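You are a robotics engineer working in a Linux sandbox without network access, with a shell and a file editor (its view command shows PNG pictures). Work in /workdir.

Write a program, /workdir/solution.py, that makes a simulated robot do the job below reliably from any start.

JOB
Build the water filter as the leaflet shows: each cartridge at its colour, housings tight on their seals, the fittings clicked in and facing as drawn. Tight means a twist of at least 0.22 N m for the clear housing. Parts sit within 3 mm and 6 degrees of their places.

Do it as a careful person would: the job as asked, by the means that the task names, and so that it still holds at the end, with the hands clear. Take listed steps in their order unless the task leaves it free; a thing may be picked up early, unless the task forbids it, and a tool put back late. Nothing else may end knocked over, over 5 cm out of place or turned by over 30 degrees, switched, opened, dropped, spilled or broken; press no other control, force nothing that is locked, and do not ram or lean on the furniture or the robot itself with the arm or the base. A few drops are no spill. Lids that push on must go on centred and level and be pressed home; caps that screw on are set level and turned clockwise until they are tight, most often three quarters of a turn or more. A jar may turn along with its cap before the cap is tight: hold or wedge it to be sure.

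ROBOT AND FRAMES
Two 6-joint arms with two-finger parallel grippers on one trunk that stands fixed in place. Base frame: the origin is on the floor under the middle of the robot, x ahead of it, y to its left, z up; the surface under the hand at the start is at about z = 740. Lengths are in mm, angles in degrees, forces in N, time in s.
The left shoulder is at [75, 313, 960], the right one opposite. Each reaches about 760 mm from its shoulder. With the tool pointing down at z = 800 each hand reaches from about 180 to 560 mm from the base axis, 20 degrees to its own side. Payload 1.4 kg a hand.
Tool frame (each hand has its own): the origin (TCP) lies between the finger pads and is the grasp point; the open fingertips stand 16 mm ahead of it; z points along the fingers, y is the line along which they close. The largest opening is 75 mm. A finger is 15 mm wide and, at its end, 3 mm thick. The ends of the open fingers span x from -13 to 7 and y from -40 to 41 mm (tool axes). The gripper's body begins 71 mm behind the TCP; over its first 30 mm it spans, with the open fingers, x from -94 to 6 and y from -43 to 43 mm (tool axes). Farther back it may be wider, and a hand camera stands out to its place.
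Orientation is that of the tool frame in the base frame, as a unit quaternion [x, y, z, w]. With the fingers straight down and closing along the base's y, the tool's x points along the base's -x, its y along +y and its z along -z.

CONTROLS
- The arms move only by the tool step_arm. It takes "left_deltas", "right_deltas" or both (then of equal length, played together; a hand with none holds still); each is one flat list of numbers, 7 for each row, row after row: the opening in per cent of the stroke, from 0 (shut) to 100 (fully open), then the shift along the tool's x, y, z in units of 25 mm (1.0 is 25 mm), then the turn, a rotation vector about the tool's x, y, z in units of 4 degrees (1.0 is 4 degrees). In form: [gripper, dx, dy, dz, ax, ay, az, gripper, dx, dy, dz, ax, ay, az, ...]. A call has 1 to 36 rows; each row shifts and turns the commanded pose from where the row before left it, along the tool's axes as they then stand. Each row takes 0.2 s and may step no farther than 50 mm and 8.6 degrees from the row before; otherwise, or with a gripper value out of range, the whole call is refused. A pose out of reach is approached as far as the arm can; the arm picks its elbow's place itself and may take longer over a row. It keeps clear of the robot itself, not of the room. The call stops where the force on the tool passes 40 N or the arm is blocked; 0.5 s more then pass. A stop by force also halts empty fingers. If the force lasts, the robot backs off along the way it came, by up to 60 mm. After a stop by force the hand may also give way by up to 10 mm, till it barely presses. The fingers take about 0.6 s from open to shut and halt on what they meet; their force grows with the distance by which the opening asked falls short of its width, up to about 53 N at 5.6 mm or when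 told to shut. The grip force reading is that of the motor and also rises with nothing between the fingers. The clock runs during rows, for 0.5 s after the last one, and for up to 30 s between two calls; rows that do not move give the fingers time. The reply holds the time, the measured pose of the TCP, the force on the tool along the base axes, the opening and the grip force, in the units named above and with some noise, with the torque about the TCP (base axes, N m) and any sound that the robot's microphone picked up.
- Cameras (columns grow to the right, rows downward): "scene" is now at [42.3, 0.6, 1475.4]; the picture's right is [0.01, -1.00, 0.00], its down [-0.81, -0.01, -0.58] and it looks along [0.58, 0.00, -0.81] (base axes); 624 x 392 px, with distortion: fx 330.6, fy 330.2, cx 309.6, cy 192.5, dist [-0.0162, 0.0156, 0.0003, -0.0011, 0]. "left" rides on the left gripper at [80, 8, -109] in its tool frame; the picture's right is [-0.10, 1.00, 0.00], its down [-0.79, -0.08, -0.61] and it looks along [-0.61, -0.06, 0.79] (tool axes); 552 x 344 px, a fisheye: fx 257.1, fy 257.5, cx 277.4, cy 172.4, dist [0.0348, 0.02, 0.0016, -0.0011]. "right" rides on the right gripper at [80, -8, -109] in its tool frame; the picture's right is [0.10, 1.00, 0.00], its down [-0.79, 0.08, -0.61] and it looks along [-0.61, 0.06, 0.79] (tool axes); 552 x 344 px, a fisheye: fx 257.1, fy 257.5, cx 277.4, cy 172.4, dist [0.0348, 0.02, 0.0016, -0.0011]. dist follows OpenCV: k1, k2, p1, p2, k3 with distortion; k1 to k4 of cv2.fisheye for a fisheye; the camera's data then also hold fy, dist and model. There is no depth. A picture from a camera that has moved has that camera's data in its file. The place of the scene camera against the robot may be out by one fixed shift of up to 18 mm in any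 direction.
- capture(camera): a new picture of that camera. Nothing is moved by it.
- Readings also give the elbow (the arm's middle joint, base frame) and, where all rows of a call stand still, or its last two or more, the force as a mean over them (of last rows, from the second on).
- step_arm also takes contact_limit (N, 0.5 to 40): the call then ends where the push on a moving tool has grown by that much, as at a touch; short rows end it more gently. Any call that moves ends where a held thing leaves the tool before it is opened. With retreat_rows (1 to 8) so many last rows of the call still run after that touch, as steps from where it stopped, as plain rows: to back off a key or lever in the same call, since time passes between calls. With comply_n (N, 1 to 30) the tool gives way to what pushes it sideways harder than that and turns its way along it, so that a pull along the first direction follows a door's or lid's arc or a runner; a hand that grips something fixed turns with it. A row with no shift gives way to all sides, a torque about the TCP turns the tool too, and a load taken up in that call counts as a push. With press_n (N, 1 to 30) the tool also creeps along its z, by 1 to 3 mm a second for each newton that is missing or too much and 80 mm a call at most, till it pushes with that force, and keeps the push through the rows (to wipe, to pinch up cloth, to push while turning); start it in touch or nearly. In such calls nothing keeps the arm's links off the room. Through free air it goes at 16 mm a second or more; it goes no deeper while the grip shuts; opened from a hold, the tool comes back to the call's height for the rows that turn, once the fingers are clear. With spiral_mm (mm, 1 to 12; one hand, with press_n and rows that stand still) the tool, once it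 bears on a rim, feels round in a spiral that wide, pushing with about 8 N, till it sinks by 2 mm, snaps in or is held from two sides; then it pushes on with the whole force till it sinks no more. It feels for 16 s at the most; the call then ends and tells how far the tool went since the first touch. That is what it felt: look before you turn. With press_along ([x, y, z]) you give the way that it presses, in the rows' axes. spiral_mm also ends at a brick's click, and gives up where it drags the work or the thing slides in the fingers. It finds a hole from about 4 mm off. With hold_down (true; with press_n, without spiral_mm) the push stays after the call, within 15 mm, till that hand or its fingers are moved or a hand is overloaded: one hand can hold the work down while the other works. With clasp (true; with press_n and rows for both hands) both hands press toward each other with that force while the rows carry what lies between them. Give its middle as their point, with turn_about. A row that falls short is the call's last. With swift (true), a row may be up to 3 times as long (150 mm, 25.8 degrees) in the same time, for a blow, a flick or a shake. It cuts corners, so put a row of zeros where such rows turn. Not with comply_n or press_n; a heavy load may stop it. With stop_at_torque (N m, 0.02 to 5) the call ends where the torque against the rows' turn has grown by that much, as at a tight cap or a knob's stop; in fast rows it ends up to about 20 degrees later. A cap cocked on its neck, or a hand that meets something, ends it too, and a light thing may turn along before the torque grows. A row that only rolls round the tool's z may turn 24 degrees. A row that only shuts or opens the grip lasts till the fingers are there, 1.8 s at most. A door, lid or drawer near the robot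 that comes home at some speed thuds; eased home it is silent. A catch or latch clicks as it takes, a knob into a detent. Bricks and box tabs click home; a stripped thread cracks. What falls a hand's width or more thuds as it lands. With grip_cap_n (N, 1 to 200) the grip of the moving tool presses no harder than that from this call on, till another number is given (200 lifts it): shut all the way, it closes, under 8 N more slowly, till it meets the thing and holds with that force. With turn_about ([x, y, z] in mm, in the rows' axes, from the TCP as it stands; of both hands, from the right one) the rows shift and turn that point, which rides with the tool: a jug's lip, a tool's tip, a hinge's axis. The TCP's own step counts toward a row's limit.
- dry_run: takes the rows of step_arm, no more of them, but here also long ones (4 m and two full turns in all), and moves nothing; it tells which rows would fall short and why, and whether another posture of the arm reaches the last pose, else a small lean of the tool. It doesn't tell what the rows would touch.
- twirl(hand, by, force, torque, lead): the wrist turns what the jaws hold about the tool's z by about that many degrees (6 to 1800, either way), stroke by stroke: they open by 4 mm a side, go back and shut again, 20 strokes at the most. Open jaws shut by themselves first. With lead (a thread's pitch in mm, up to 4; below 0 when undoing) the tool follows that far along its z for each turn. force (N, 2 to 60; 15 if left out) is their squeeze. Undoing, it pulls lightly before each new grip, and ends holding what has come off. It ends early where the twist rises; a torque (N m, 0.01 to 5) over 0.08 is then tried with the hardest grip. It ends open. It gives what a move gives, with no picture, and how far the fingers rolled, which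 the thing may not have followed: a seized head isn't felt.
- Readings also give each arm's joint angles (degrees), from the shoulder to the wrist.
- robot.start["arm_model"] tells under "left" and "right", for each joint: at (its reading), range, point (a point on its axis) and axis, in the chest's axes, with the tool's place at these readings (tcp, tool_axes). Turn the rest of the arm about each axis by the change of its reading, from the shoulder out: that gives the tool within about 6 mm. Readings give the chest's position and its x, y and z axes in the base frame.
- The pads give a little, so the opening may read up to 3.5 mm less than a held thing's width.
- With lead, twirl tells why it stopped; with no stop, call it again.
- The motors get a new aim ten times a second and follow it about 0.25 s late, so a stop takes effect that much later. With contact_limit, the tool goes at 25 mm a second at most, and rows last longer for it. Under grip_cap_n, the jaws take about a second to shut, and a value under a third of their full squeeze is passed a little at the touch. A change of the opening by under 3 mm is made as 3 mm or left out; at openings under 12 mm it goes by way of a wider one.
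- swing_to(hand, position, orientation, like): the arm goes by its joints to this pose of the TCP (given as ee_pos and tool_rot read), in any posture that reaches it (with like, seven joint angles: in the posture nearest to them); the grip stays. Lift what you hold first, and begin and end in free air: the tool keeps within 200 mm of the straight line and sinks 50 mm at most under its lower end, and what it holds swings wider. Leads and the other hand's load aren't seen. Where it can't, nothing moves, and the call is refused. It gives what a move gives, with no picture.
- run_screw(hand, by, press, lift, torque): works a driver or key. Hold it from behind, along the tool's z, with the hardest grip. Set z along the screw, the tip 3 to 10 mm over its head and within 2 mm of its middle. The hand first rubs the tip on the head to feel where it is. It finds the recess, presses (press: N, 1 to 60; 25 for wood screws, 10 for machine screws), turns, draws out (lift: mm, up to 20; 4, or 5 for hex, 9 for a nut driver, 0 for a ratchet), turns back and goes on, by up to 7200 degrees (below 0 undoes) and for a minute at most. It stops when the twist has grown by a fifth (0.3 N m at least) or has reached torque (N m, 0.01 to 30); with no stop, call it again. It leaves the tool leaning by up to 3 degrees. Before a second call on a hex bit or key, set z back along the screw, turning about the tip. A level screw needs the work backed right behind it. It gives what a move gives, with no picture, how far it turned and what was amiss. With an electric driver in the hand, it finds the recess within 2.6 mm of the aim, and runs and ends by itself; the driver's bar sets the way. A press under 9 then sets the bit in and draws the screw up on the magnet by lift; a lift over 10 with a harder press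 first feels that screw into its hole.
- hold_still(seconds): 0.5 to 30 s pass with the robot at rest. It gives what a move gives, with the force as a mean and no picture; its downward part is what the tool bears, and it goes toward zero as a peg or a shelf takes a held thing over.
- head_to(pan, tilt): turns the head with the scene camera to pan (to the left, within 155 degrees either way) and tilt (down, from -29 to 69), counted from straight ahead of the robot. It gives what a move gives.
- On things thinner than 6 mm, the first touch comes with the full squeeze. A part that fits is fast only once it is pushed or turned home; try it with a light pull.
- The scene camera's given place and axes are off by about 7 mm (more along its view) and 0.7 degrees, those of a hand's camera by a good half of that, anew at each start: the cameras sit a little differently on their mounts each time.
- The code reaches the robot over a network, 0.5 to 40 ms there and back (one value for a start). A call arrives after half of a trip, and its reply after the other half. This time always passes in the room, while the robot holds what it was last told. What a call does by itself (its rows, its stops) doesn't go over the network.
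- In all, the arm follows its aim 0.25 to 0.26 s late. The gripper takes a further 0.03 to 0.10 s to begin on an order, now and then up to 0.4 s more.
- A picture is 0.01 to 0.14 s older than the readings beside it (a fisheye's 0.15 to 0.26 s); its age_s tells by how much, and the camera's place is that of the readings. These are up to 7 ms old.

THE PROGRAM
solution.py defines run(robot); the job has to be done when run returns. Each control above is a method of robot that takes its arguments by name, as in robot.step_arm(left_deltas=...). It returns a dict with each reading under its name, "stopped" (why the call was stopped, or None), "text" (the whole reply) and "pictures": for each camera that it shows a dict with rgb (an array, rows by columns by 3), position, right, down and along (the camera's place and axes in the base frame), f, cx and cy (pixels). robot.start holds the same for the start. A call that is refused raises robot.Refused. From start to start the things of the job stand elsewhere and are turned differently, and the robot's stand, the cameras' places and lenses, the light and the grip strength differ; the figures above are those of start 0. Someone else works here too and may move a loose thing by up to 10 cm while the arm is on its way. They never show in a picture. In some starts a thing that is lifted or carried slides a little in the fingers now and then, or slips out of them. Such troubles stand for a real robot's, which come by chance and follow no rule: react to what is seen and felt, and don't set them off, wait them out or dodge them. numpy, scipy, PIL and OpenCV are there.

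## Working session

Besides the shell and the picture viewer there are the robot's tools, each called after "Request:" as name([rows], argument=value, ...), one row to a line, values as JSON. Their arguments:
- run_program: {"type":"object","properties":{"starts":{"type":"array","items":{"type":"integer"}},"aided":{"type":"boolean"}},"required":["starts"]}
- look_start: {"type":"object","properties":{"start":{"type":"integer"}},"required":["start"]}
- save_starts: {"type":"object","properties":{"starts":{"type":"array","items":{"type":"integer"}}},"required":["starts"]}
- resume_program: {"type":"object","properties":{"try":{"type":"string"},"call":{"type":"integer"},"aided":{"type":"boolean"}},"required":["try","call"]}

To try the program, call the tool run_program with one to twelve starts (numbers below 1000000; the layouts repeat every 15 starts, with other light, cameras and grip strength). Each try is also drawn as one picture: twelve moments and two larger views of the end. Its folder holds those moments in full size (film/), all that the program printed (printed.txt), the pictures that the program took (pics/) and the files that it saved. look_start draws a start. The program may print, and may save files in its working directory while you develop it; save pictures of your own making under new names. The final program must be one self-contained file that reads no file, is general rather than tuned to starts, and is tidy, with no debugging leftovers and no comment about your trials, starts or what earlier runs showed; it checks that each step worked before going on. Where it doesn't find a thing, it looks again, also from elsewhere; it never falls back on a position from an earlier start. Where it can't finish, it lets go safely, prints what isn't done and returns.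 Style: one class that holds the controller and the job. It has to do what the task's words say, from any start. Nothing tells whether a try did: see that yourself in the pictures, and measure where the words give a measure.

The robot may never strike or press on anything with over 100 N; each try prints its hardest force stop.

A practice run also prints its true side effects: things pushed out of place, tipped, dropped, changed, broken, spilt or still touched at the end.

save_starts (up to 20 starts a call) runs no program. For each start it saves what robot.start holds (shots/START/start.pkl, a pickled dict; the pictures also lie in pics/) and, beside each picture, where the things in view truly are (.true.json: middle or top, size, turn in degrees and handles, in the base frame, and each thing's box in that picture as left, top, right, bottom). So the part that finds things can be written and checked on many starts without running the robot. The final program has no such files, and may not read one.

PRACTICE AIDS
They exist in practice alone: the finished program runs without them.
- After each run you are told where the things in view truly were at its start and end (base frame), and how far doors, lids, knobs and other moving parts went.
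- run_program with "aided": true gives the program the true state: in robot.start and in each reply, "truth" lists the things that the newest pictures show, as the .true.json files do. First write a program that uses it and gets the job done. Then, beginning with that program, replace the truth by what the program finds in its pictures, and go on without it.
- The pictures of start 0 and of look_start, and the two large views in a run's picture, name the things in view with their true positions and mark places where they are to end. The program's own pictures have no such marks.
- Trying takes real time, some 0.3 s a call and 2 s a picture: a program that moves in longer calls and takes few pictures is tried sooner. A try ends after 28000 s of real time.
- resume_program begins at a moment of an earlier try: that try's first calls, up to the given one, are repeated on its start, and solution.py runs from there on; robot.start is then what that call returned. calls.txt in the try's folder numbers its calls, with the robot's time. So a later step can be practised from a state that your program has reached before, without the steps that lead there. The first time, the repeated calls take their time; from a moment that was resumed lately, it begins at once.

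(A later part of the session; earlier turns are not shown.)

View /workdir/tmp/leaf0.png

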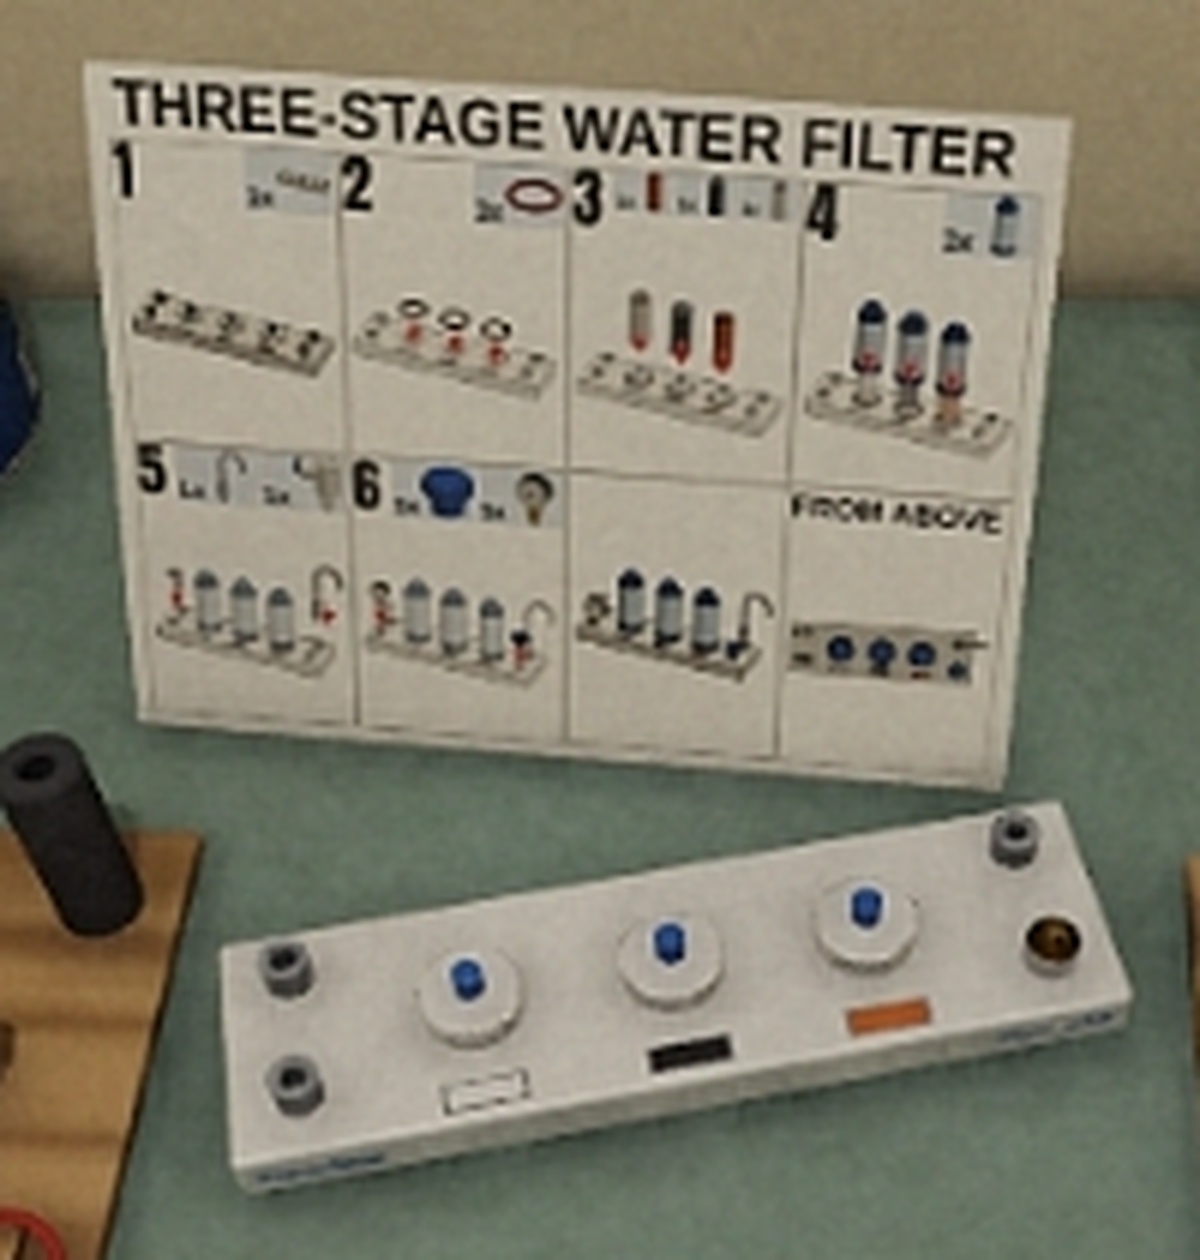

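View /workdir/tmp/m0.png

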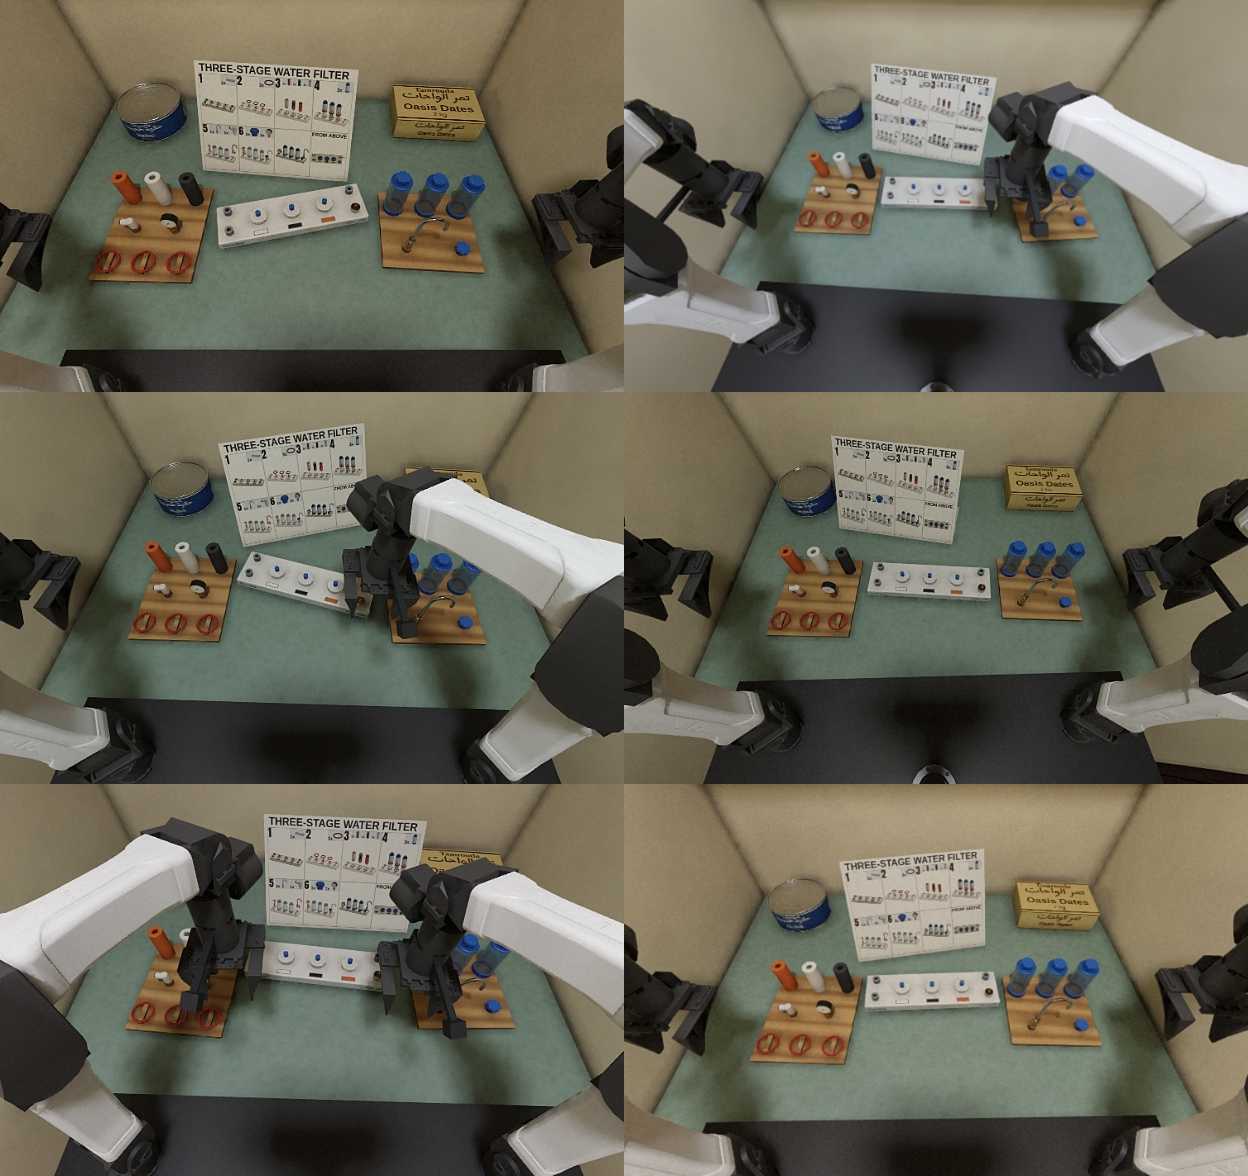

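View /workdir/tmp/m6.png

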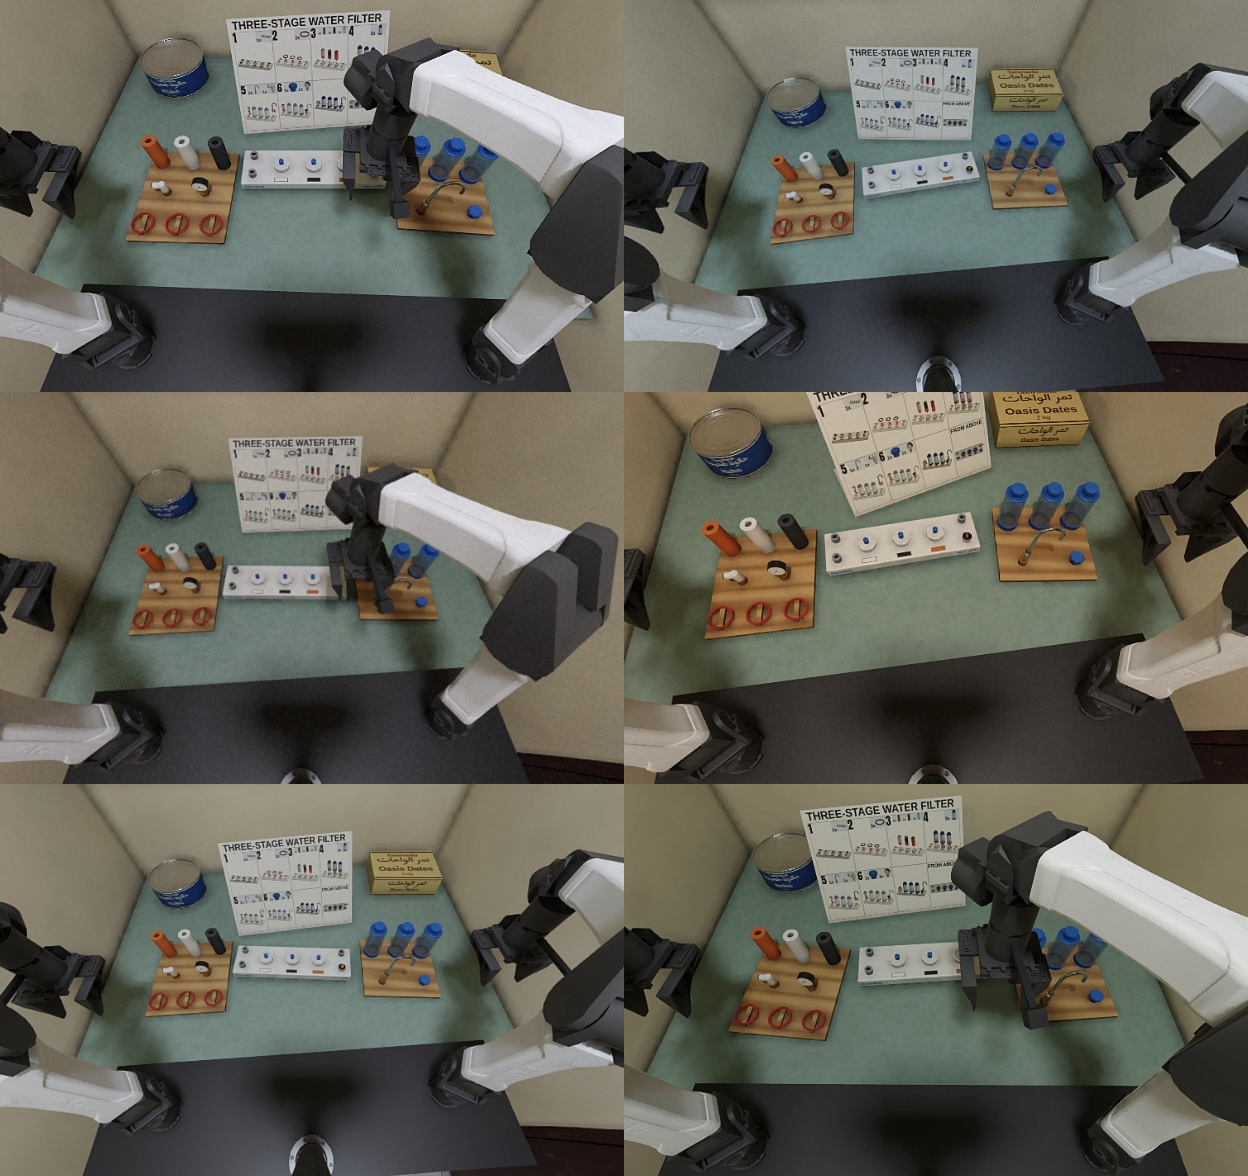

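View /workdir/tmp/m12.png

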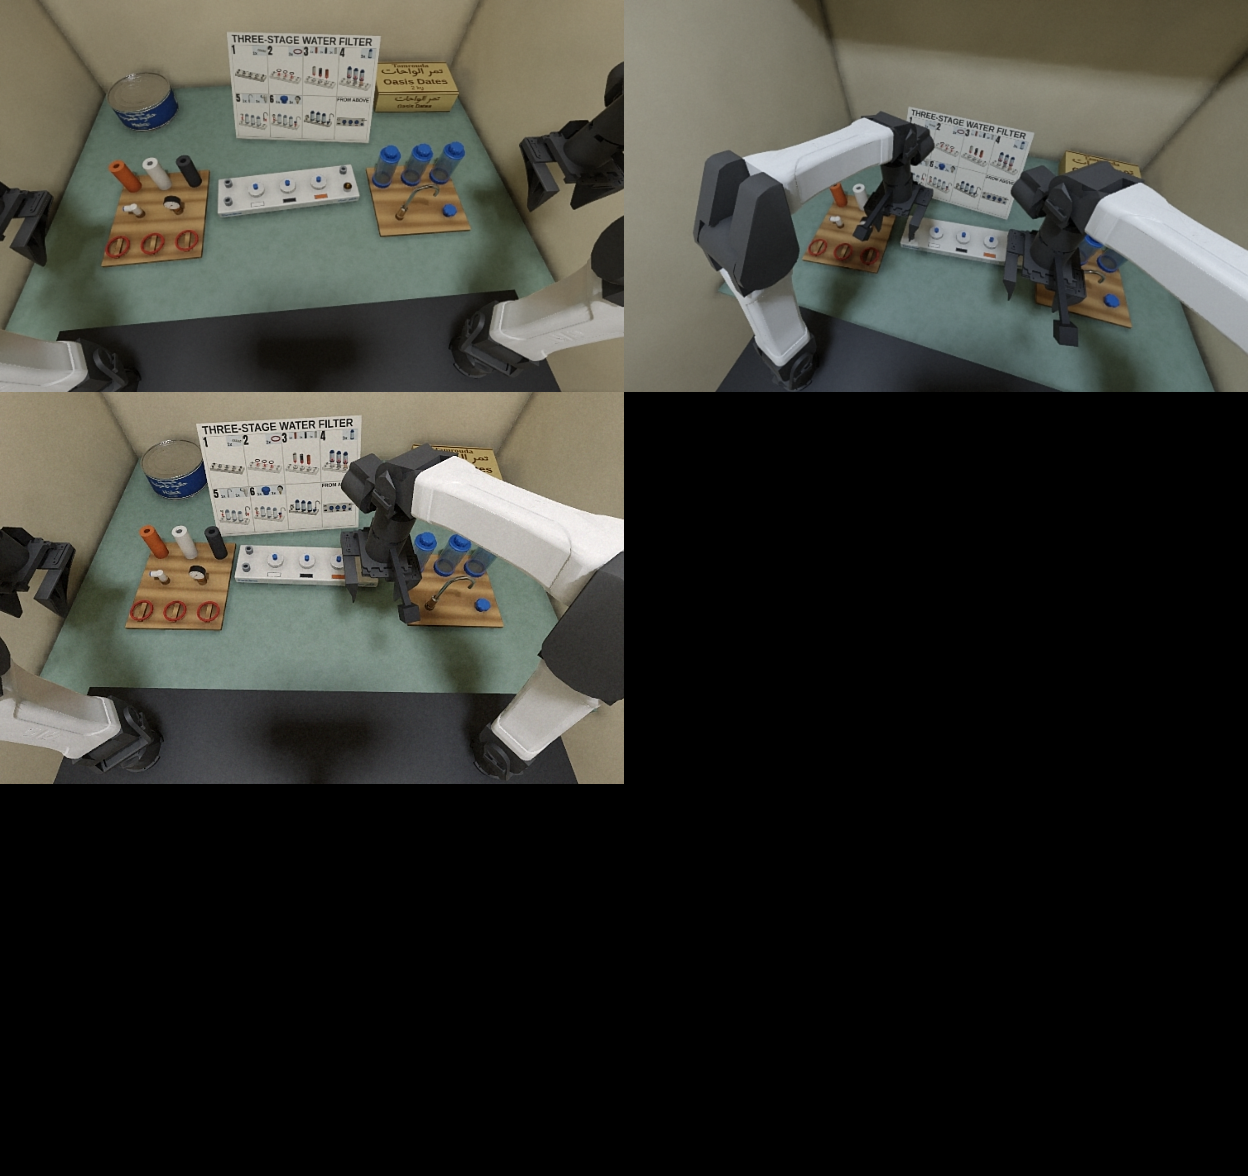

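Request:
look_start(start=3)

```text
clock: 0.0
left_ee_pos: [260.1, 468.3, 1019.3]
left_tool_rot: [-0.003, 1.0, 0.004, -0.002]
left_wrist_force: [-0.2, -0.2, -0.6]
left_wrist_torque: [0.01, 0.02, -0.04]
left_width: 75.1
left_finger_force: 0.0
left_joint angles: [-34.4, 5.7, 0.0, 89.6, 84.5, 90.5, -34.1]
left_elbow: [98.1, 326.0, 1223.0]
right_ee_pos: [265.6, -456.1, 990.1]
right_tool_rot: [0.003, 1.0, -0.004, 0.0]
right_wrist_force: [0.8, 0.4, 0.3]
right_wrist_torque: [0.0, -0.02, 0.03]
right_width: 75.1
right_finger_force: 0.0
right_joint angles: [-31.8, 4.6, 0.0, 97.5, 77.6, 90.5, -31.5]
right_elbow: [95.0, -322.0, 1223.2]
chest position: [0.1, -0.0, 960.0]
chest axes: [[1.0, -0.0002, 0.0], [0.0002, 1.0, 0.0], [0.0, 0.0, 1.0]]
head pan, tilt: [-1.3, 58.9]
pictures: runs/002_start3/pics/000_scene.png, runs/002_start3/pics/000_right.png, runs/002_start3/pics/000_left.png
```

```bash
cd /workdir; python3 -c "
import pickle
for s in range(15):
    d=pickle.load(open(f'shots/{s}/start.pkl','rb'))
    p=d['pictures']
    print(s,d['left_ee_pos'],d['right_ee_pos'],d['chest position'],d['head pan, tilt'],p['scene']['position'],p['scene']['f'],p['left']['f'],p['left']['cx'],p['left']['cy'],p['right']['f'],p['left']['rgb'].shape,p['scene']['rgb'].shape, d['arm_model']['left']['point'][0], p['left']['model'])
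"
```

```text
0 [241.0, 488.9, 968.2] [280.5, -436.6, 968.2] [0.0, -0.0, 959.7] [0.4, 54.2] [4.2300e+01 6.0000e-01 1.4754e+03] 330.6 257.1 277.4 172.4 257.1 (344, 552, 3) (392, 624, 3) [60.0, 300.0, -40.9] fisheye
1 [255.7, 469.8, 970.1] [306.5, -136.6, 994.3] [-0.1, -0.1, 959.9] [3.1, 56.5] [  38.8    4.5 1471.8] 244.7 257.1 277.4 172.4 257.1 (344, 552, 3) (392, 624, 3) [60.0, 300.0, -40.9] fisheye
2 [252.5, 471.1, 1006.3] [308.1, -124.2, 971.0] [-0.0, -0.1, 960.0] [1.5, 56.6] [  38.8    2.2 1471.7] 296.3 257.1 277.4 172.4 257.1 (344, 552, 3) (392, 624, 3) [60.0, 300.0, -40.9] fisheye
3 [260.1, 468.3, 1019.3] [265.6, -456.1, 990.1] [0.1, -0.0, 960.0] [-1.3, 58.9] [  35.3   -1.9 1468.4] 262.5 257.1 277.4 172.4 257.1 (344, 552, 3) (392, 624, 3) [60.0, 300.0, -40.9] fisheye
4 [297.6, 156.7, 1005.1] [296.9, -154.2, 970.6] [0.1, -0.0, 960.0] [1.8, 57.1] [  38.1    2.6 1471.1] 321.8 257.1 277.4 172.4 257.1 (344, 552, 3) (392, 624, 3) [60.0, 300.0, -40.9] fisheye
5 [261.5, 467.9, 969.4] [265.3, -458.6, 1004.2] [-0.1, -0.0, 959.8] [-0.7, 53.8] [ 4.2800e+01 -1.1000e+00  1.4761e+03] 294.6 257.1 277.4 172.4 257.1 (344, 552, 3) (392, 624, 3) [60.0, 300.0, -40.9] fisheye
6 [260.8, 466.4, 969.0] [314.6, -109.6, 971.7] [-0.1, 0.3, 959.9] [1.9, 59.1] [  35.     2.7 1468.1] 314.8 257.1 277.4 172.4 257.1 (344, 552, 3) (392, 624, 3) [60.0, 300.0, -40.9] fisheye
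7 [260.1, 467.5, 1012.0] [265.5, -456.4, 968.5] [-0.1, 0.1, 960.1] [-5.6, 59.6] [  34.    -7.8 1467.4] 255.7 257.1 277.4 172.4 257.1 (344, 552, 3) (392, 624, 3) [60.0, 300.0, -40.9] fisheye
8 [255.1, 476.0, 1015.3] [306.3, -139.4, 971.2] [0.3, -0.0, 960.1] [-4.0, 59.7] [  34.    -5.7 1467.3] 257.0 257.1 277.4 172.4 257.1 (344, 552, 3) (392, 624, 3) [60.0, 300.0, -40.9] fisheye
9 [257.6, 464.3, 969.2] [263.9, -458.7, 969.3] [-0.0, 0.1, 959.8] [-7.6, 63.7] [  27.2   -9.7 1461.9] 326.5 257.1 277.4 172.4 257.1 (344, 552, 3) (392, 624, 3) [60.0, 300.0, -40.9] fisheye
10 [254.4, 474.4, 968.6] [270.4, -448.7, 969.3] [0.1, -0.2, 960.0] [-4.3, 60.0] [  33.4   -6.  1466.9] 253.2 257.1 277.4 172.4 257.1 (344, 552, 3) (392, 624, 3) [60.0, 300.0, -40.9] fisheye
11 [260.2, 466.0, 969.1] [252.8, -103.2, 1019.4] [-0.1, -0.1, 960.1] [0.2, 59.4] [3.4600e+01 2.0000e-01 1.4677e+03] 312.1 257.1 277.4 172.4 257.1 (344, 552, 3) (392, 624, 3) [60.0, 300.0, -40.9] fisheye
12 [257.9, 467.8, 969.3] [265.6, -457.6, 1013.4] [0.2, -0.1, 960.0] [-4.5, 57.3] [  37.6   -6.5 1470.8] 301.6 257.1 277.4 172.4 257.1 (344, 552, 3) (392, 624, 3) [60.0, 300.0, -40.9] fisheye
13 [344.8, 198.6, 971.1] [259.1, -89.9, 1002.4] [-0.0, -0.1, 959.9] [15.4, 48.8] [  45.9   25.4 1484. ] 255.1 257.1 277.4 172.4 257.1 (344, 552, 3) (392, 624, 3) [60.0, 300.0, -40.9] fisheye
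14 [257.0, 470.6, 994.9] [311.8, -113.2, 971.3] [0.0, -0.0, 960.0] [1.3, 59.3] [  34.8    1.8 1467.9] 315.0 257.1 277.4 172.4 257.1 (344, 552, 3) (392, 624, 3) [60.0, 300.0, -40.9] fisheye
```

View /workdir/runs/002_start3/pics/000_scene.png

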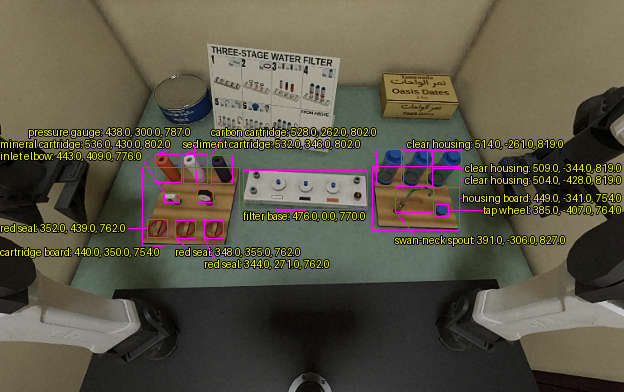

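```bash
cd /workdir; cat > devlib.py <<'EOF'
import numpy as np, cv2, pickle, json
from scipy.spatial.transform import Rotation as Rot
def rays(p, uv):
    uv=np.asarray(uv,float).reshape(-1,1,2)
    K=np.array([[p['f'],0,p['cx']],[0,p['fy'],p['cy']],[0,0,1]])
    d=np.asarray(p['dist'],float)
    n=(cv2.fisheye.undistortPoints(uv,K,d) if p['model']=='fisheye' else cv2.undistortPoints(uv,K,d)).reshape(-1,2)
    A=np.array([p['right'],p['down'],p['along']])
    r=np.c_[n,np.ones(len(n))]@A
    return r/np.linalg.norm(r,axis=1)[:,None]
def onplane(p,uv,z):
    r=rays(p,uv); c=np.array(p['position'])
    return c+r*((z-c[2])/r[:,2])[:,None]
EOF
python3 -c "
from devlib import *
d=pickle.load(open('shots/0/start.pkl','rb'));p=d['pictures']['scene']
print(onplane(p,[(203,170),(347,181)],740))
print(onplane(p,[(217,207),(357,184),(368,216),(219,245)],770))
print(onplane(p,[(76,100),(545,100),(0,330),(590,330)],740))
print(onplane(p,[(63,350),(565,350)],740))
for z in (900,950,1000): print(onplane(p,[(194,60),(359,70)],z))
"
cat > solution.py <<'EOF'
import numpy as np, os, sys, pickle
from scipy.spatial.transform import Rotation as Rot
def run(robot):
    print(os.getcwd(), os.listdir('.'), sys.version)
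    print(os.path.exists('/workdir/devlib.py'))
    print([a for a in dir(robot) if not a.startswith('_')])
    r=robot.step_arm(left_deltas=[100,0,0,0,0,0,0]*2)
    print(r['text']); print(r.keys(), r['pictures'].keys())
    for i in range(3):
        r=robot.step_arm(left_deltas=[100,0,0,0,0,0,0])
        print(r['clock'],r['left_ee_pos'],r['left_tool_rot'])
    r=robot.step_arm(left_deltas=[100,-1,0,0,0,0,0]*4)
    print(r['text'])
    for i in range(3):
        r=robot.step_arm(left_deltas=[100,0,0,0,0,0,0])
        print(r['clock'],r['left_ee_pos'],r['left_tool_rot'],r['left_wrist_force'])
    for i in range(6):
        r=robot.step_arm(left_deltas=[100,0,-0.04,0,0,0,0])
        print(r['clock'],r['left_ee_pos'],r['left_tool_rot'],r['left_wrist_force'])
    for i in range(6):
        r=robot.step_arm(left_deltas=[100,0,0,0.04,0,0,0])
        print(r['clock'],r['left_ee_pos'],r['left_tool_rot'],r['left_wrist_force'])
    for i in range(6):
        r=robot.step_arm(left_deltas=[100,0,0,-0.04,0,0,0])
        print(r['clock'],r['left_ee_pos'],r['left_tool_rot'],r['left_wrist_force'])
    r=robot.capture(camera='left')
    print(r['text']); print(r.keys(), r['pictures'].keys())
    print({k:v for k,v in r['pictures']['left'].items() if k!='rgb'})
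    print(r.get('truth'))
    r=robot.dry_run(left_deltas=[100,-12,0,0,0,0,0])
    print(r)
    r=robot.hold_still(seconds=1)
    print(r['text'])
EOF
```

```text
[[ 650.89682992  312.31208776  740.        ]
 [ 613.35716819 -100.88134903  740.        ]]
[[ 503.86522612  239.86607961  770.        ]
 [ 580.05429682 -122.98117442  770.        ]
 [ 479.39199675 -142.77513264  770.        ]
 [ 396.62895295  216.86606864  770.        ]]
[[ 961.49633773  811.77540558  740.        ]
 [ 973.74795274 -809.17908896  740.        ]
 [ 211.28601062  652.87724255  740.        ]
 [ 217.8386618  -592.01362221  740.        ]]
[[ 172.45771919  504.64008866  740.        ]
 [ 178.37814243 -521.91335163  740.        ]]
[[ 951.02609659  356.82481178  900.        ]
 [ 903.03929901 -139.16105296  900.        ]]
[[ 872.061368    325.87027478  950.        ]
 [ 828.24443466 -127.0163664   950.        ]]
[[ 793.09663941  294.91573778 1000.        ]
 [ 753.4495703  -114.87167984 1000.        ]]
```

Request:
run_program(starts=[0], aided=true)

```text
start 0: the program ran to its end; ended at 21 s after 29 calls; force stops 0; side effects: none; picture: runs/003_start0/film.png
truly, at the start (base frame, mm): filter base middle [506.0, 53.0, 770.0], turned -78.0 degrees; red seal middle [373.0, 484.0, 762.0], turned -91.0 degrees; sediment cartridge middle [555.0, 396.0, 802.0], turned -91.0 degrees; red seal middle [371.0, 400.0, 762.0], turned -91.0 degrees; carbon cartridge middle [553.0, 312.0, 802.0], turned -91.0 degrees; red seal middle [369.0, 316.0, 762.0], turned -91.0 degrees; mineral cartridge middle [557.0, 480.0, 802.0], turned -91.0 degrees; clear housing middle [531.0, -212.0, 819.0], turned -94.0 degrees; clear housing middle [526.0, -296.0, 819.0], turned -94.0 degrees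; clear housing middle [521.0, -380.0, 819.0], turned -94.0 degrees; inlet elbow middle [464.0, 457.0, 776.0], turned -91.0 degrees; pressure gauge middle [462.0, 348.0, 787.0], turned -91.0 degrees; swan-neck spout middle [408.0, -258.0, 827.0], turned -94.0 degrees; tap wheel middle [402.0, -359.0, 764.0], turned -94.0 degrees; housing board middle [466.0, -293.0, 754.0], turned -94.0 degrees; cartridge board middle [463.0, 398.0, 754.0], turned -91.0 degrees
truly, at the end (base frame, mm): filter base middle [506.0, 53.0, 770.0], turned -78.0 degrees; red seal middle [373.0, 484.0, 762.0], turned -91.0 degrees; sediment cartridge middle [555.0, 396.0, 802.0], turned -91.0 degrees; red seal middle [371.0, 400.0, 762.0], turned -91.0 degrees; carbon cartridge middle [553.0, 312.0, 802.0], turned -91.0 degrees; red seal middle [369.0, 316.0, 762.0], turned -91.0 degrees; mineral cartridge middle [557.0, 480.0, 802.0], turned -91.0 degrees; clear housing middle [531.0, -212.0, 819.0], turned -94.0 degrees; clear housing middle [526.0, -296.0, 819.0], turned -94.0 degrees; clear housing middle [521.0, -380.0, 819.0], turned -94.0 degrees; inlet elbow middle [464.0, 457.0, 776.0], turned -91.0 degrees; pressure gauge middle [462.0, 348.0, 787.0], turned -91.0 degrees; swan-neck spout middle [408.0, -258.0, 827.0], turned -94.0 degrees; tap wheel middle [402.0, -359.0, 764.0], turned -94.0 degrees; cartridge board middle [463.0, 398.0, 754.0], turned -91.0 degrees; housing board middle [466.0, -293.0, 754.0], turned -94.0 degrees
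, 'size': [38.0, 36.0, 100.0], 'yaw': -91.0, 'tilt': 0, 'foot_top_z': [752.0, 852.0]}, {'name': 'red seal', 'centre': [369.0, 316.0, 762.0], 'size': [56.0, 56.0, 4.0], 'yaw': -91.0, 'tilt': 0, 'foot_top_z': [760.0, 764.0]}, {'name': 'mineral cartridge', 'centre': [557.0, 480.0, 802.0], 'size': [38.0, 36.0, 100.0], 'yaw': -91.0, 'tilt': 0, 'foot_top_z': [752.0, 852.0]}, {'name': 'clear housing', 'centre': [531.0, -212.0, 819.0], 'size': [55.0, 55.0, 134.0], 'yaw': -94.0, 'tilt': 0, 'foot_top_z': [752.0, 886.0]}, {'name': 'clear housing', 'centre': [526.0, -296.0, 819.0], 'size': [55.0, 55.0, 134.0], 'yaw': -94.0, 'tilt': 0, 'foot_top_z': [752.0, 886.0]}, {'name': 'clear housing', 'centre': [521.0, -380.0, 819.0], 'size': [55.0, 55.0, 134.0], 'yaw': -94.0, 'tilt': 0, 'foot_top_z': [752.0, 886.0]}, {'name': 'inlet elbow', 'centre': [464.0, 457.0, 776.0], 'size': [35.0, 18.0, 44.0], 'yaw': -91.0, 'tilt': 0, 'foot_top_z': [754.0, 798.0]}, {'name': 'pressure gauge', 'centre': [462.0, 348.0, 787.0], 'size': [40.0, 18.0, 66.0], 'yaw': -91.0, 'tilt': 0, 'foot_top_z': [754.0, 820.0]}, {'name': 'swan-neck spout', 'centre': [408.0, -258.0, 827.0], 'size': [71.0, 19.0, 148.0], 'yaw': -94.0, 'tilt': 3, 'foot_top_z': [752.0, 902.0]}, {'name': 'tap wheel', 'centre': [402.0, -359.0, 764.0], 'size': [34.0, 34.0, 25.0], 'yaw': -94.0, 'tilt': 0, 'foot_top_z': [752.0, 777.0]}, {'name': 'cartridge board', 'centre': [463.0, 398.0, 754.0], 'size': [240.0, 270.0, 28.0], 'yaw': -91.0, 'tilt': 0, 'foot_top_z': [740.0, 768.0]}, {'name': 'housing board', 'centre': [466.0, -293.0, 754.0], 'size': [240.0, 220.0, 28.0], 'yaw': -94.0, 'tilt': 0, 'foot_top_z': [740.0, 768.0]}], 'pictures': {}}
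clock: 21.2
left_ee_pos: [341.4, 484.4, 965.4]
left_tool_rot: [-0.002, 1.0, 0.002, -0.004]
left_wrist_force: [-0.1, 0.2, -0.3]
left_mean force: [-0.33, -0.04, -0.52]
left_wrist_torque: [0.04, -0.03, -0.01]
left_width: 75.0
left_finger_force: 0.0
left_joint angles: [-29.4, 23.0, 0.0, 80.2, 77.1, 90.4, -29.2]
left_elbow: [166.9, 361.0, 1203.1]
right_ee_pos: [280.6, -436.6, 968.2]
right_tool_rot: [0.003, 1.0, -0.009, -0.003]
right_wrist_force: [-0.1, 0.0, -0.5]
right_mean force: [0.01, -0.02, 0.11]
right_wrist_torque: [-0.02, 0.0, -0.02]
right_width: 75.0
right_finger_force: 0.1
right_joint angles: [-26.7, 5.6, 0.0, 101.5, 72.8, 91.1, -26.4]
right_elbow: [101.1, -321.0, 1222.7]
chest position: [0.0, -0.0, 959.7]
chest axes: [[1.0, 0.0, 0.0], [0.0, 1.0, 0.0], [0.0, 0.0, 1.0]]
head pan, tilt: [0.4, 54.2]
```

```bash
cd /workdir; ls -R runs/003_start0 | head -60; cut -c1-400 runs/003_start0/printed.txt | grep -v '^right_\|^chest\|^head' | head -120; head -20 runs/003_start0/calls.txt
```

```text
runs/003_start0:
calls.txt
film
film.png
pics
printed.txt
solution.py

runs/003_start0/film:
00_0s.png
01_0s.png
02_5s.png
03_5s.png
04_10s.png
05_10s.png
06_15s.png
07_15s.png
08_21s.png
09_21s.png
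10_21s.png
11_21s.png

runs/003_start0/pics:
000_left.json
000_left.png
000_right.json
000_right.png
000_scene.json
000_scene.png
030_left.json
030_left.png
/workdir/runs/003_start0 ['.link', 'solution.py', 'printed.txt', 'pics'] 3.13.15 (main, Aug  5 2026, 12:25:43) [GCC 15.3.0]
True
['Refused', 'start']
clock: 0.9
left_ee_pos: [241.0, 488.9, 968.2]
left_tool_rot: [-0.003, 1.0, 0.002, -0.004]
left_wrist_force: [-0.8, 0.8, 0.4]
left_mean force: [-0.15, -0.16, 0.15]
left_wrist_torque: [0.01, 0.02, 0.0]
left_width: 75.0
left_finger_force: 0.0
left_joint angles: [-39.8, 5.0, 0.0, 102.1, 73.1, 90.5, -39.5]
left_elbow: [93.0, 326.9, 1223.1]
left joints allow a turn about the tool's z of: [80.0, -170.0]
dict_keys(['stopped', 'text', 'clock', 'left_ee_pos', 'left_tool_rot', 'left_wrist_force', 'left_mean force', 'left_wrist_torque', 'left_width', 'left_finger_force', 'left_joint angles', 'left_elbow', 'right_ee_pos', 'right_tool_rot', 'right_wrist_force', 'right_mean force', 'right_wrist_torque', 'right_width', 'right_finger_force', 'right_joint angles', 'right_elbow', "left joints allow a turn ab
1.7 [241.0, 488.9, 968.2] [-0.003, 1.0, 0.002, -0.004]
2.4 [241.0, 488.9, 968.2] [-0.003, 1.0, 0.002, -0.004]
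3.1 [241.0, 488.9, 968.2] [-0.003, 1.0, 0.002, -0.004]
clock: 4.4
left_ee_pos: [341.0, 490.9, 969.2]
left_tool_rot: [-0.002, 1.0, 0.004, 0.001]
left_wrist_force: [-2.2, -1.5, -1.6]
left_wrist_torque: [0.01, 0.0, 0.02]
left_width: 75.0
left_finger_force: 0.0
left_joint angles: [-30.3, 23.0, 0.0, 79.2, 77.4, 90.4, -30.1]
left_elbow: [166.1, 362.1, 1203.0]
left joints allow a turn about the tool's z of: [90.0, -150.0]
5.2 [341.5, 491.3, 969.1] [-0.001, 1.0, 0.005, 0.002] [-2.2, -0.7, -0.9]
5.9 [341.5, 491.3, 969.1] [-0.001, 1.0, 0.005, 0.002] [-1.7, -1.0, -0.3]
6.6 [341.6, 491.3, 969.1] [-0.001, 1.0, 0.005, 0.002] [-1.5, -1.0, -0.3]
7.3 [341.7, 491.1, 969.1] [-0.002, 1.0, 0.005, 0.002] [-1.4, -0.3, -0.3]
8.1 [342.1, 490.4, 969.4] [-0.001, 1.0, 0.005, 0.002] [0.0, 0.0, -0.1]
8.8 [342.9, 489.8, 969.2] [-0.001, 1.0, 0.005, 0.003] [1.5, 1.2, 0.9]
9.5 [342.9, 488.3, 968.9] [-0.001, 1.0, 0.004, 0.002] [0.5, 1.7, 0.0]
10.2 [342.9, 487.1, 967.9] [-0.001, 1.0, 0.003, 0.0] [0.4, 0.1, 0.2]
10.9 [342.5, 486.6, 967.4] [-0.001, 1.0, 0.003, -0.001] [-0.2, 1.8, 0.7]
11.7 [341.1, 485.4, 966.2] [-0.001, 1.0, 0.002, -0.003] [0.7, 0.3, 1.3]
12.4 [340.0, 484.8, 965.1] [-0.001, 1.0, 0.0, -0.006] [1.3, 0.7, 0.7]
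13.1 [340.4, 484.1, 964.9] [-0.001, 1.0, 0.0, -0.006] [0.8, -0.4, 1.1]
13.8 [339.7, 483.8, 963.8] [-0.001, 1.0, 0.0, -0.007] [1.1, 1.0, -0.1]
14.6 [339.8, 483.6, 963.2] [-0.001, 1.0, -0.001, -0.007] [0.3, 0.9, 0.2]
15.3 [339.9, 483.8, 962.7] [-0.001, 1.0, 0.0, -0.007] [1.8, 0.5, 1.6]
16.0 [339.8, 483.7, 962.6] [-0.001, 1.0, 0.0, -0.007] [1.3, 1.0, 0.1]
16.7 [339.7, 483.6, 962.7] [-0.002, 1.0, 0.0, -0.007] [0.3, -0.6, 0.5]
17.5 [339.8, 483.6, 962.7] [-0.002, 1.0, 0.0, -0.007] [0.7, 0.7, 0.7]
18.2 [339.8, 483.6, 963.0] [-0.002, 1.0, 0.0, -0.007] [-1.2, 0.0, -0.4]
18.9 [339.7, 483.6, 963.1] [-0.002, 1.0, 0.0, -0.007] [-0.6, -0.1, -1.1]
19.6 [341.3, 484.7, 965.4] [-0.002, 1.0, 0.002, -0.003] [1.0, 0.7, -0.2]
taken
dict_keys(['stopped', 'text', 'taken', 'truth', 'pictures']) dict_keys(['left'])
{'position': array([ 261.7,  492.8, 1076. ]), 'right': array([0.0935, 0.9957, 0.0025]), 'down': array([ 0.7923, -0.0759,  0.6054]), 'along': array([ 0.6029, -0.0546, -0.7959]), 'f': 257.1, 'cx': 277.4, 'cy': 172.4, 'fy': 257.5, 'dist': array([ 0.0348,  0.02  ,  0.0016, -0.0011]), 'model': 'fisheye', 'age_s': 0.154}
[{'name': 'filter base', 'centre': [506.0, 53.0, 770.0], 'size': [380.0, 110.0, 60.0], 'yaw': -78.0, 'tilt': 0, 'foot_top_z': [740.0, 800.0]}, {'name': 'red seal', 'centre': [373.0, 484.0, 762.0], 'size': [56.0, 56.0, 4.0], 'yaw': -91.0, 'tilt': 0, 'foot_top_z': [760.0, 764.0]}, {'name': 'sediment cartridge', 'centre': [555.0, 396.0, 802.0], 'size': [38.0, 36.0, 100.0], 'yaw': -91.0, 'tilt': 0, 'f
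{'stopped': None, 'text': 'left hand would fall short: row 1 (row 1: joint 4 at its end (1 is at the shoulder); short by 221.0 mm and 0.0 degrees; no clear posture reaches the last pose from here)', 'left hand would fall short': 'row 1 (row 1: joint 4 at its end (1 is at the shoulder); short by 221.0 mm and 0.0 degrees; no clear posture reaches the last pose from here)', 'truth': [{'name': 'filter
clock: 21.2
left_ee_pos: [341.4, 484.4, 965.4]
left_tool_rot: [-0.002, 1.0, 0.002, -0.004]
left_wrist_force: [-0.1, 0.2, -0.3]
left_mean force: [-0.33, -0.04, -0.52]
left_wrist_torque: [0.04, -0.03, -0.01]
left_width: 75.0
left_finger_force: 0.0
left_joint angles: [-29.4, 23.0, 0.0, 80.2, 77.1, 90.4, -29.2]
left_elbow: [166.9, 361.0, 1203.1]
1 0.9 s step_arm
2 1.7 s step_arm
3 2.4 s step_arm
4 3.1 s step_arm
5 4.4 s step_arm
6 5.2 s step_arm
7 5.9 s step_arm
8 6.6 s step_arm
9 7.3 s step_arm
10 8.1 s step_arm
11 8.8 s step_arm
12 9.5 s step_arm
13 10.2 s step_arm
14 10.9 s step_arm
15 11.7 s step_arm
16 12.4 s step_arm
17 13.1 s step_arm
18 13.8 s step_arm
19 14.6 s step_arm
20 15.3 s step_arm
```

```bash
cd /workdir; cat >> devlib.py <<'EOF'

DOWN=np.array([[-1.,0,0],[0,1,0],[0,0,-1]])
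def rz(a): return Rot.from_euler('z',a,degrees=True).as_matrix()
def ry(a): return Rot.from_euler('y',a,degrees=True).as_matrix()
def rx(a): return Rot.from_euler('x',a,degrees=True).as_matrix()
def tool(yaw=0,pitch=0,roll=0):
    "pitch>0: fingers lean forward"
    return rz(yaw)@ry(-pitch)@rx(roll)@DOWN
class Dev:
    def __init__(s,robot):
        s.r=robot; s.last=robot.start; s.grip={'left':100,'right':100}; s.log=[]; s.n=0
    def pose(s,h):
        return np.array(s.last[h+'_ee_pos']),Rot.from_quat(s.last[h+'_tool_rot']).as_matrix()
    def rows(s,h,p,R,step=30,astep=6):
        p0,R0=s.pose(h); p=np.array(p,float)
        w=Rot.from_matrix(R0.T@R).as_rotvec()
        n=max(1,int(np.ceil(max(np.linalg.norm(p-p0)/step,np.degrees(np.linalg.norm(w))/astep))))
        out=[]
        for i in range(n):
            Ri=R0@Rot.from_rotvec(w*i/n).as_matrix()
            out.append([s.grip[h],*(Ri.T@(p-p0)/n/25),*(np.degrees(w)/n/4)])
        return out
    def step(s,h,rows,**k):
        for i in range(0,len(rows),36):
            s.last=s.r.step_arm(**{h+'_deltas':[float(x) for r in rows[i:i+36] for x in r]},**k)
            if s.last['stopped']: print('STOP',s.last['stopped']); break
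        return s.last
    def move(s,h,p,R,fix=1,**k):
        s.step(h,s.rows(h,p,R)+[[s.grip[h],0,0,0,0,0,0]],**k)
        for i in range(fix):
            s.step(h,s.rows(h,p,R)+[[s.grip[h],0,0,0,0,0,0]],**k)
    def snap(s,h,tag=''):
        r=s.r.capture(camera=h); p=r['pictures'][h]
        s.log.append(dict(tag=tag,cam=h,pic=p,state={k:v for k,v in s.last.items() if k not in('pictures','text')},truth=r.get('truth')))
        cv2.imwrite(f'x{s.n:03d}_{tag}.png',p['rgb'][...,::-1]); s.n+=1
        if h!='scene': print(tag,h,s.last[h+'_ee_pos'],s.last[h+'_joint angles'],s.last[h+'_wrist_force'])
        return p
    def save(s):
        pickle.dump(dict(log=s.log,start=s.r.start),open('log.pkl','wb'))
EOF
cat > solution.py <<'EOF'
import sys; sys.path.insert(0,'/workdir')
from devlib import *
def run(robot):
    d=Dev(robot); h='left'
    try:
        d.move(h,[400,300,1000],tool(0,30),0)
        for y in (240,140,40,-30):
            for z,x in ((1000,590),(900,565)):
                d.move(h,[x,y,z],tool(-10,55),0); d.snap(h,'leaf')
        d.move(h,[450,100,950],tool(-10,0),0)
        for p in ([490,-60,850],[500,50,850],[480,200,850],[400,50,850],[400,190,830]):
            d.move(h,p,tool(0,0),0); d.snap(h,'base')
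        d.move(h,[380,200,920],tool(0,0),0)
        for p in ([380,400,810],[460,350,860],[470,450,850],[560,400,900]):
            d.move(h,p,tool(0,0),0); d.snap(h,'cb')
        d.move(h,[380,400,900],tool(0,30),0); d.snap(h,'cb')
        d.move(h,[370,400,810],tool(0,30),0); d.snap(h,'cb')
        d.move(h,[260,450,980],tool(0,0),0)
        h='right'
        for p,pi in (([420,-360,950],0),([420,-380,830],0),([530,-300,950],0),([500,-100,950],0),([540,-100,840],0)):
            if p[2]>900 and d.pose(h)[0][2]<900: d.move(h,d.pose(h)[0]+[0,0,130],tool(0,pi),0)
            d.move(h,p,tool(0,pi),0); d.snap(h,'hb')
        d.move(h,[450,-100,950],tool(0,0),0)
        d.move(h,[330,-300,950],tool(0,25),0)
        d.move(h,[350,-300,830],tool(0,25),0); d.snap(h,'hb')
    finally: d.save()
EOF
```

```text
(no output)
```

Request:
run_program(starts=[0], aided=true)

```text
start 0: the program ran to its end; ended at 54 s after 57 calls; force stops 0; side effects: none; picture: runs/004_start0/film.png
truly, at the start (base frame, mm): filter base middle [506.0, 53.0, 770.0], turned -78.0 degrees; red seal middle [373.0, 484.0, 762.0], turned -91.0 degrees; sediment cartridge middle [555.0, 396.0, 802.0], turned -91.0 degrees; red seal middle [371.0, 400.0, 762.0], turned -91.0 degrees; carbon cartridge middle [553.0, 312.0, 802.0], turned -91.0 degrees; red seal middle [369.0, 316.0, 762.0], turned -91.0 degrees; mineral cartridge middle [557.0, 480.0, 802.0], turned -91.0 degrees; clear housing middle [531.0, -212.0, 819.0], turned -94.0 degrees; clear housing middle [526.0, -296.0, 819.0], turned -94.0 degrees; clear housing middle [521.0, -380.0, 819.0], turned -94.0 degrees; inlet elbow middle [464.0, 457.0, 776.0], turned -91.0 degrees; pressure gauge middle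 [462.0, 348.0, 787.0], turned -91.0 degrees; swan-neck spout middle [408.0, -258.0, 827.0], turned -94.0 degrees; tap wheel middle [402.0, -359.0, 764.0], turned -94.0 degrees; housing board middle [466.0, -293.0, 754.0], turned -94.0 degrees; cartridge board middle [463.0, 398.0, 754.0], turned -91.0 degrees
truly, at the end (base frame, mm): filter base middle [506.0, 53.0, 770.0], turned -78.0 degrees; red seal middle [373.0, 484.0, 762.0], turned -91.0 degrees; sediment cartridge middle [555.0, 396.0, 802.0], turned -91.0 degrees; red seal middle [371.0, 400.0, 762.0], turned -91.0 degrees; carbon cartridge middle [553.0, 312.0, 802.0], turned -91.0 degrees; red seal middle [369.0, 316.0, 762.0], turned -91.0 degrees; mineral cartridge middle [557.0, 480.0, 802.0], turned -91.0 degrees; clear housing middle [531.0, -212.0, 819.0], turned -94.0 degrees; clear housing middle [526.0, -296.0, 819.0], turned -94.0 degrees; clear housing middle [521.0, -380.0, 819.0], turned -94.0 degrees; inlet elbow middle [464.0, 457.0, 776.0], turned -91.0 degrees; pressure gauge middle [462.0, 348.0, 787.0], turned -91.0 degrees; swan-neck spout middle [408.0, -258.0, 827.0], turned -94.0 degrees; tap wheel middle [402.0, -359.0, 764.0], turned -94.0 degrees; housing board middle [466.0, -293.0, 754.0], turned -94.0 degrees; cartridge board middle [463.0, 398.0, 754.0], turned -91.0 degrees
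leaf left [589.1, 241.9, 1001.4] [5.7, 20.4, 0.0, 90.3, 14.8, 87.6, -2.4] [-1.7, 1.4, -0.6]
leaf left [572.6, 240.0, 905.7] [5.9, 23.0, 0.0, 111.2, -10.5, 86.8, -2.5] [-0.1, 0.5, 1.0]
leaf left [586.3, 140.6, 996.2] [18.2, 24.1, 0.0, 86.8, 14.1, 95.6, 4.4] [-3.9, 0.5, -1.2]
leaf left [567.6, 139.9, 906.0] [19.4, 26.6, 0.0, 104.4, -5.4, 97.5, 5.3] [0.3, -0.2, 0.5]
leaf left [588.3, 39.5, 995.7] [29.9, 35.1, 0.0, 69.8, 21.7, 106.3, 11.8] [-2.1, 1.8, -0.6]
leaf left [567.4, 40.6, 906.3] [31.1, 35.0, 0.0, 90.8, 1.0, 107.3, 12.6] [0.9, -0.1, 0.6]
leaf left [589.1, -31.5, 992.0] [36.6, 48.1, 0.0, 47.9, 32.6, 111.5, 16.4] [-3.6, 2.0, -1.1]
leaf left [565.6, -27.6, 887.6] [37.9, 45.7, 0.0, 75.2, 9.3, 112.5, 16.7] [1.4, -1.2, 0.8]
base left [457.5, 81.2, 943.0] [27.5, 54.1, 0.0, 33.3, 88.0, 91.3, 18.8] [-3.7, 1.9, 0.2]
base left [465.6, 71.8, 911.8] [27.7, 60.0, 0.0, 29.5, 87.4, 90.9, 21.5] [-1.2, -0.2, 0.4]
base left [479.8, 197.3, 842.0] [12.4, 52.6, 0.0, 60.1, 68.3, 89.9, 12.8] [3.6, -1.0, -0.2]
base left [396.5, 49.8, 845.1] [33.2, 46.4, 0.0, 70.4, 63.5, 89.7, 32.9] [1.4, -0.5, 0.6]
base left [401.8, 187.3, 831.7] [16.2, 34.9, 0.0, 93.3, 51.5, 89.9, 16.5] [1.7, -0.3, -1.0]
cb left [380.1, 400.5, 822.0] [-15.4, 30.8, 0.0, 102.4, 46.1, 90.2, -15.1] [-0.8, 0.1, 1.3]
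cb left [462.7, 352.8, 858.1] [-6.7, 42.9, 0.0, 73.3, 62.9, 90.1, -7.1] [-3.2, 1.1, 0.3]
cb left [469.0, 449.7, 850.9] [-18.3, 51.8, 0.0, 59.2, 69.1, 90.0, -17.9] [-2.8, -0.8, -0.7]
cb left [508.4, 424.8, 869.6] [-14.2, 67.8, 0.0, 24.6, 88.5, 89.9, -14.7] [2.1, -0.2, 0.7]
cb left [377.6, 396.5, 891.9] [-19.4, 1.5, 0.0, 125.5, 25.6, 80.7, -16.4] [-0.5, -0.6, -0.7]
cb left [380.0, 402.8, 821.0] [-20.6, 9.9, 0.0, 136.4, 3.5, 79.7, -17.8] [-0.2, 0.5, 0.7]
hb right [419.6, -363.7, 950.8] [-8.7, 30.3, 0.0, 72.7, 76.3, 90.6, -9.0] [-2.0, -0.9, -0.7]
hb right [419.1, -374.9, 835.5] [-10.6, 36.4, 0.0, 89.9, 53.6, 90.0, -10.2] [-0.5, 0.5, 1.4]
hb right [466.4, -349.4, 961.9] [-6.3, 44.0, 0.0, 47.7, 87.6, 89.9, -6.8] [-4.0, 0.3, -1.3]
hb right [474.7, -275.9, 957.9] [2.9, 45.7, 0.0, 45.7, 87.7, 89.7, 2.7] [-2.1, 0.3, -0.8]
hb right [503.5, -186.3, 901.3] [13.0, 61.5, 0.0, 29.4, 88.5, 89.5, 12.8] [-1.7, -0.8, -0.8]
hb right [352.9, -299.4, 834.3] [0.2, 1.5, 0.0, 140.0, 12.3, 90.3, 0.2] [0.5, 0.8, 0.6]
```

```bash
cd /workdir; cat > mont.py <<'EOF'
import sys,cv2,numpy as np
# mont.py out cols scale flip files...
out,cols,sc,flip=sys.argv[1],int(sys.argv[2]),float(sys.argv[3]),int(sys.argv[4])
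ims=[]
for f in sys.argv[5:]:
    im=cv2.imread(f)
    if flip: im=im[::-1,::-1]
    im=cv2.resize(im,None,fx=sc,fy=sc,interpolation=cv2.INTER_CUBIC if sc>1 else cv2.INTER_AREA).copy()
    cv2.putText(im,f.split('/')[-1][:-4],(4,14),0,0.45,(0,255,255),1)
    ims.append(im)
h=max(i.shape[0] for i in ims);w=max(i.shape[1] for i in ims)
rows=(len(ims)+cols-1)//cols
W=np.zeros((h*rows,w*cols,3),np.uint8)
for k,im in enumerate(ims): W[k//cols*h:k//cols*h+im.shape[0],k%cols*w:k%cols*w+im.shape[1]]=im
cv2.imwrite(out,W)
EOF
R=runs/004_start0; python3 mont.py tmp/a.png 2 1.4 1 $R/x00[0-7]*.png
```

```text
(no output)
```

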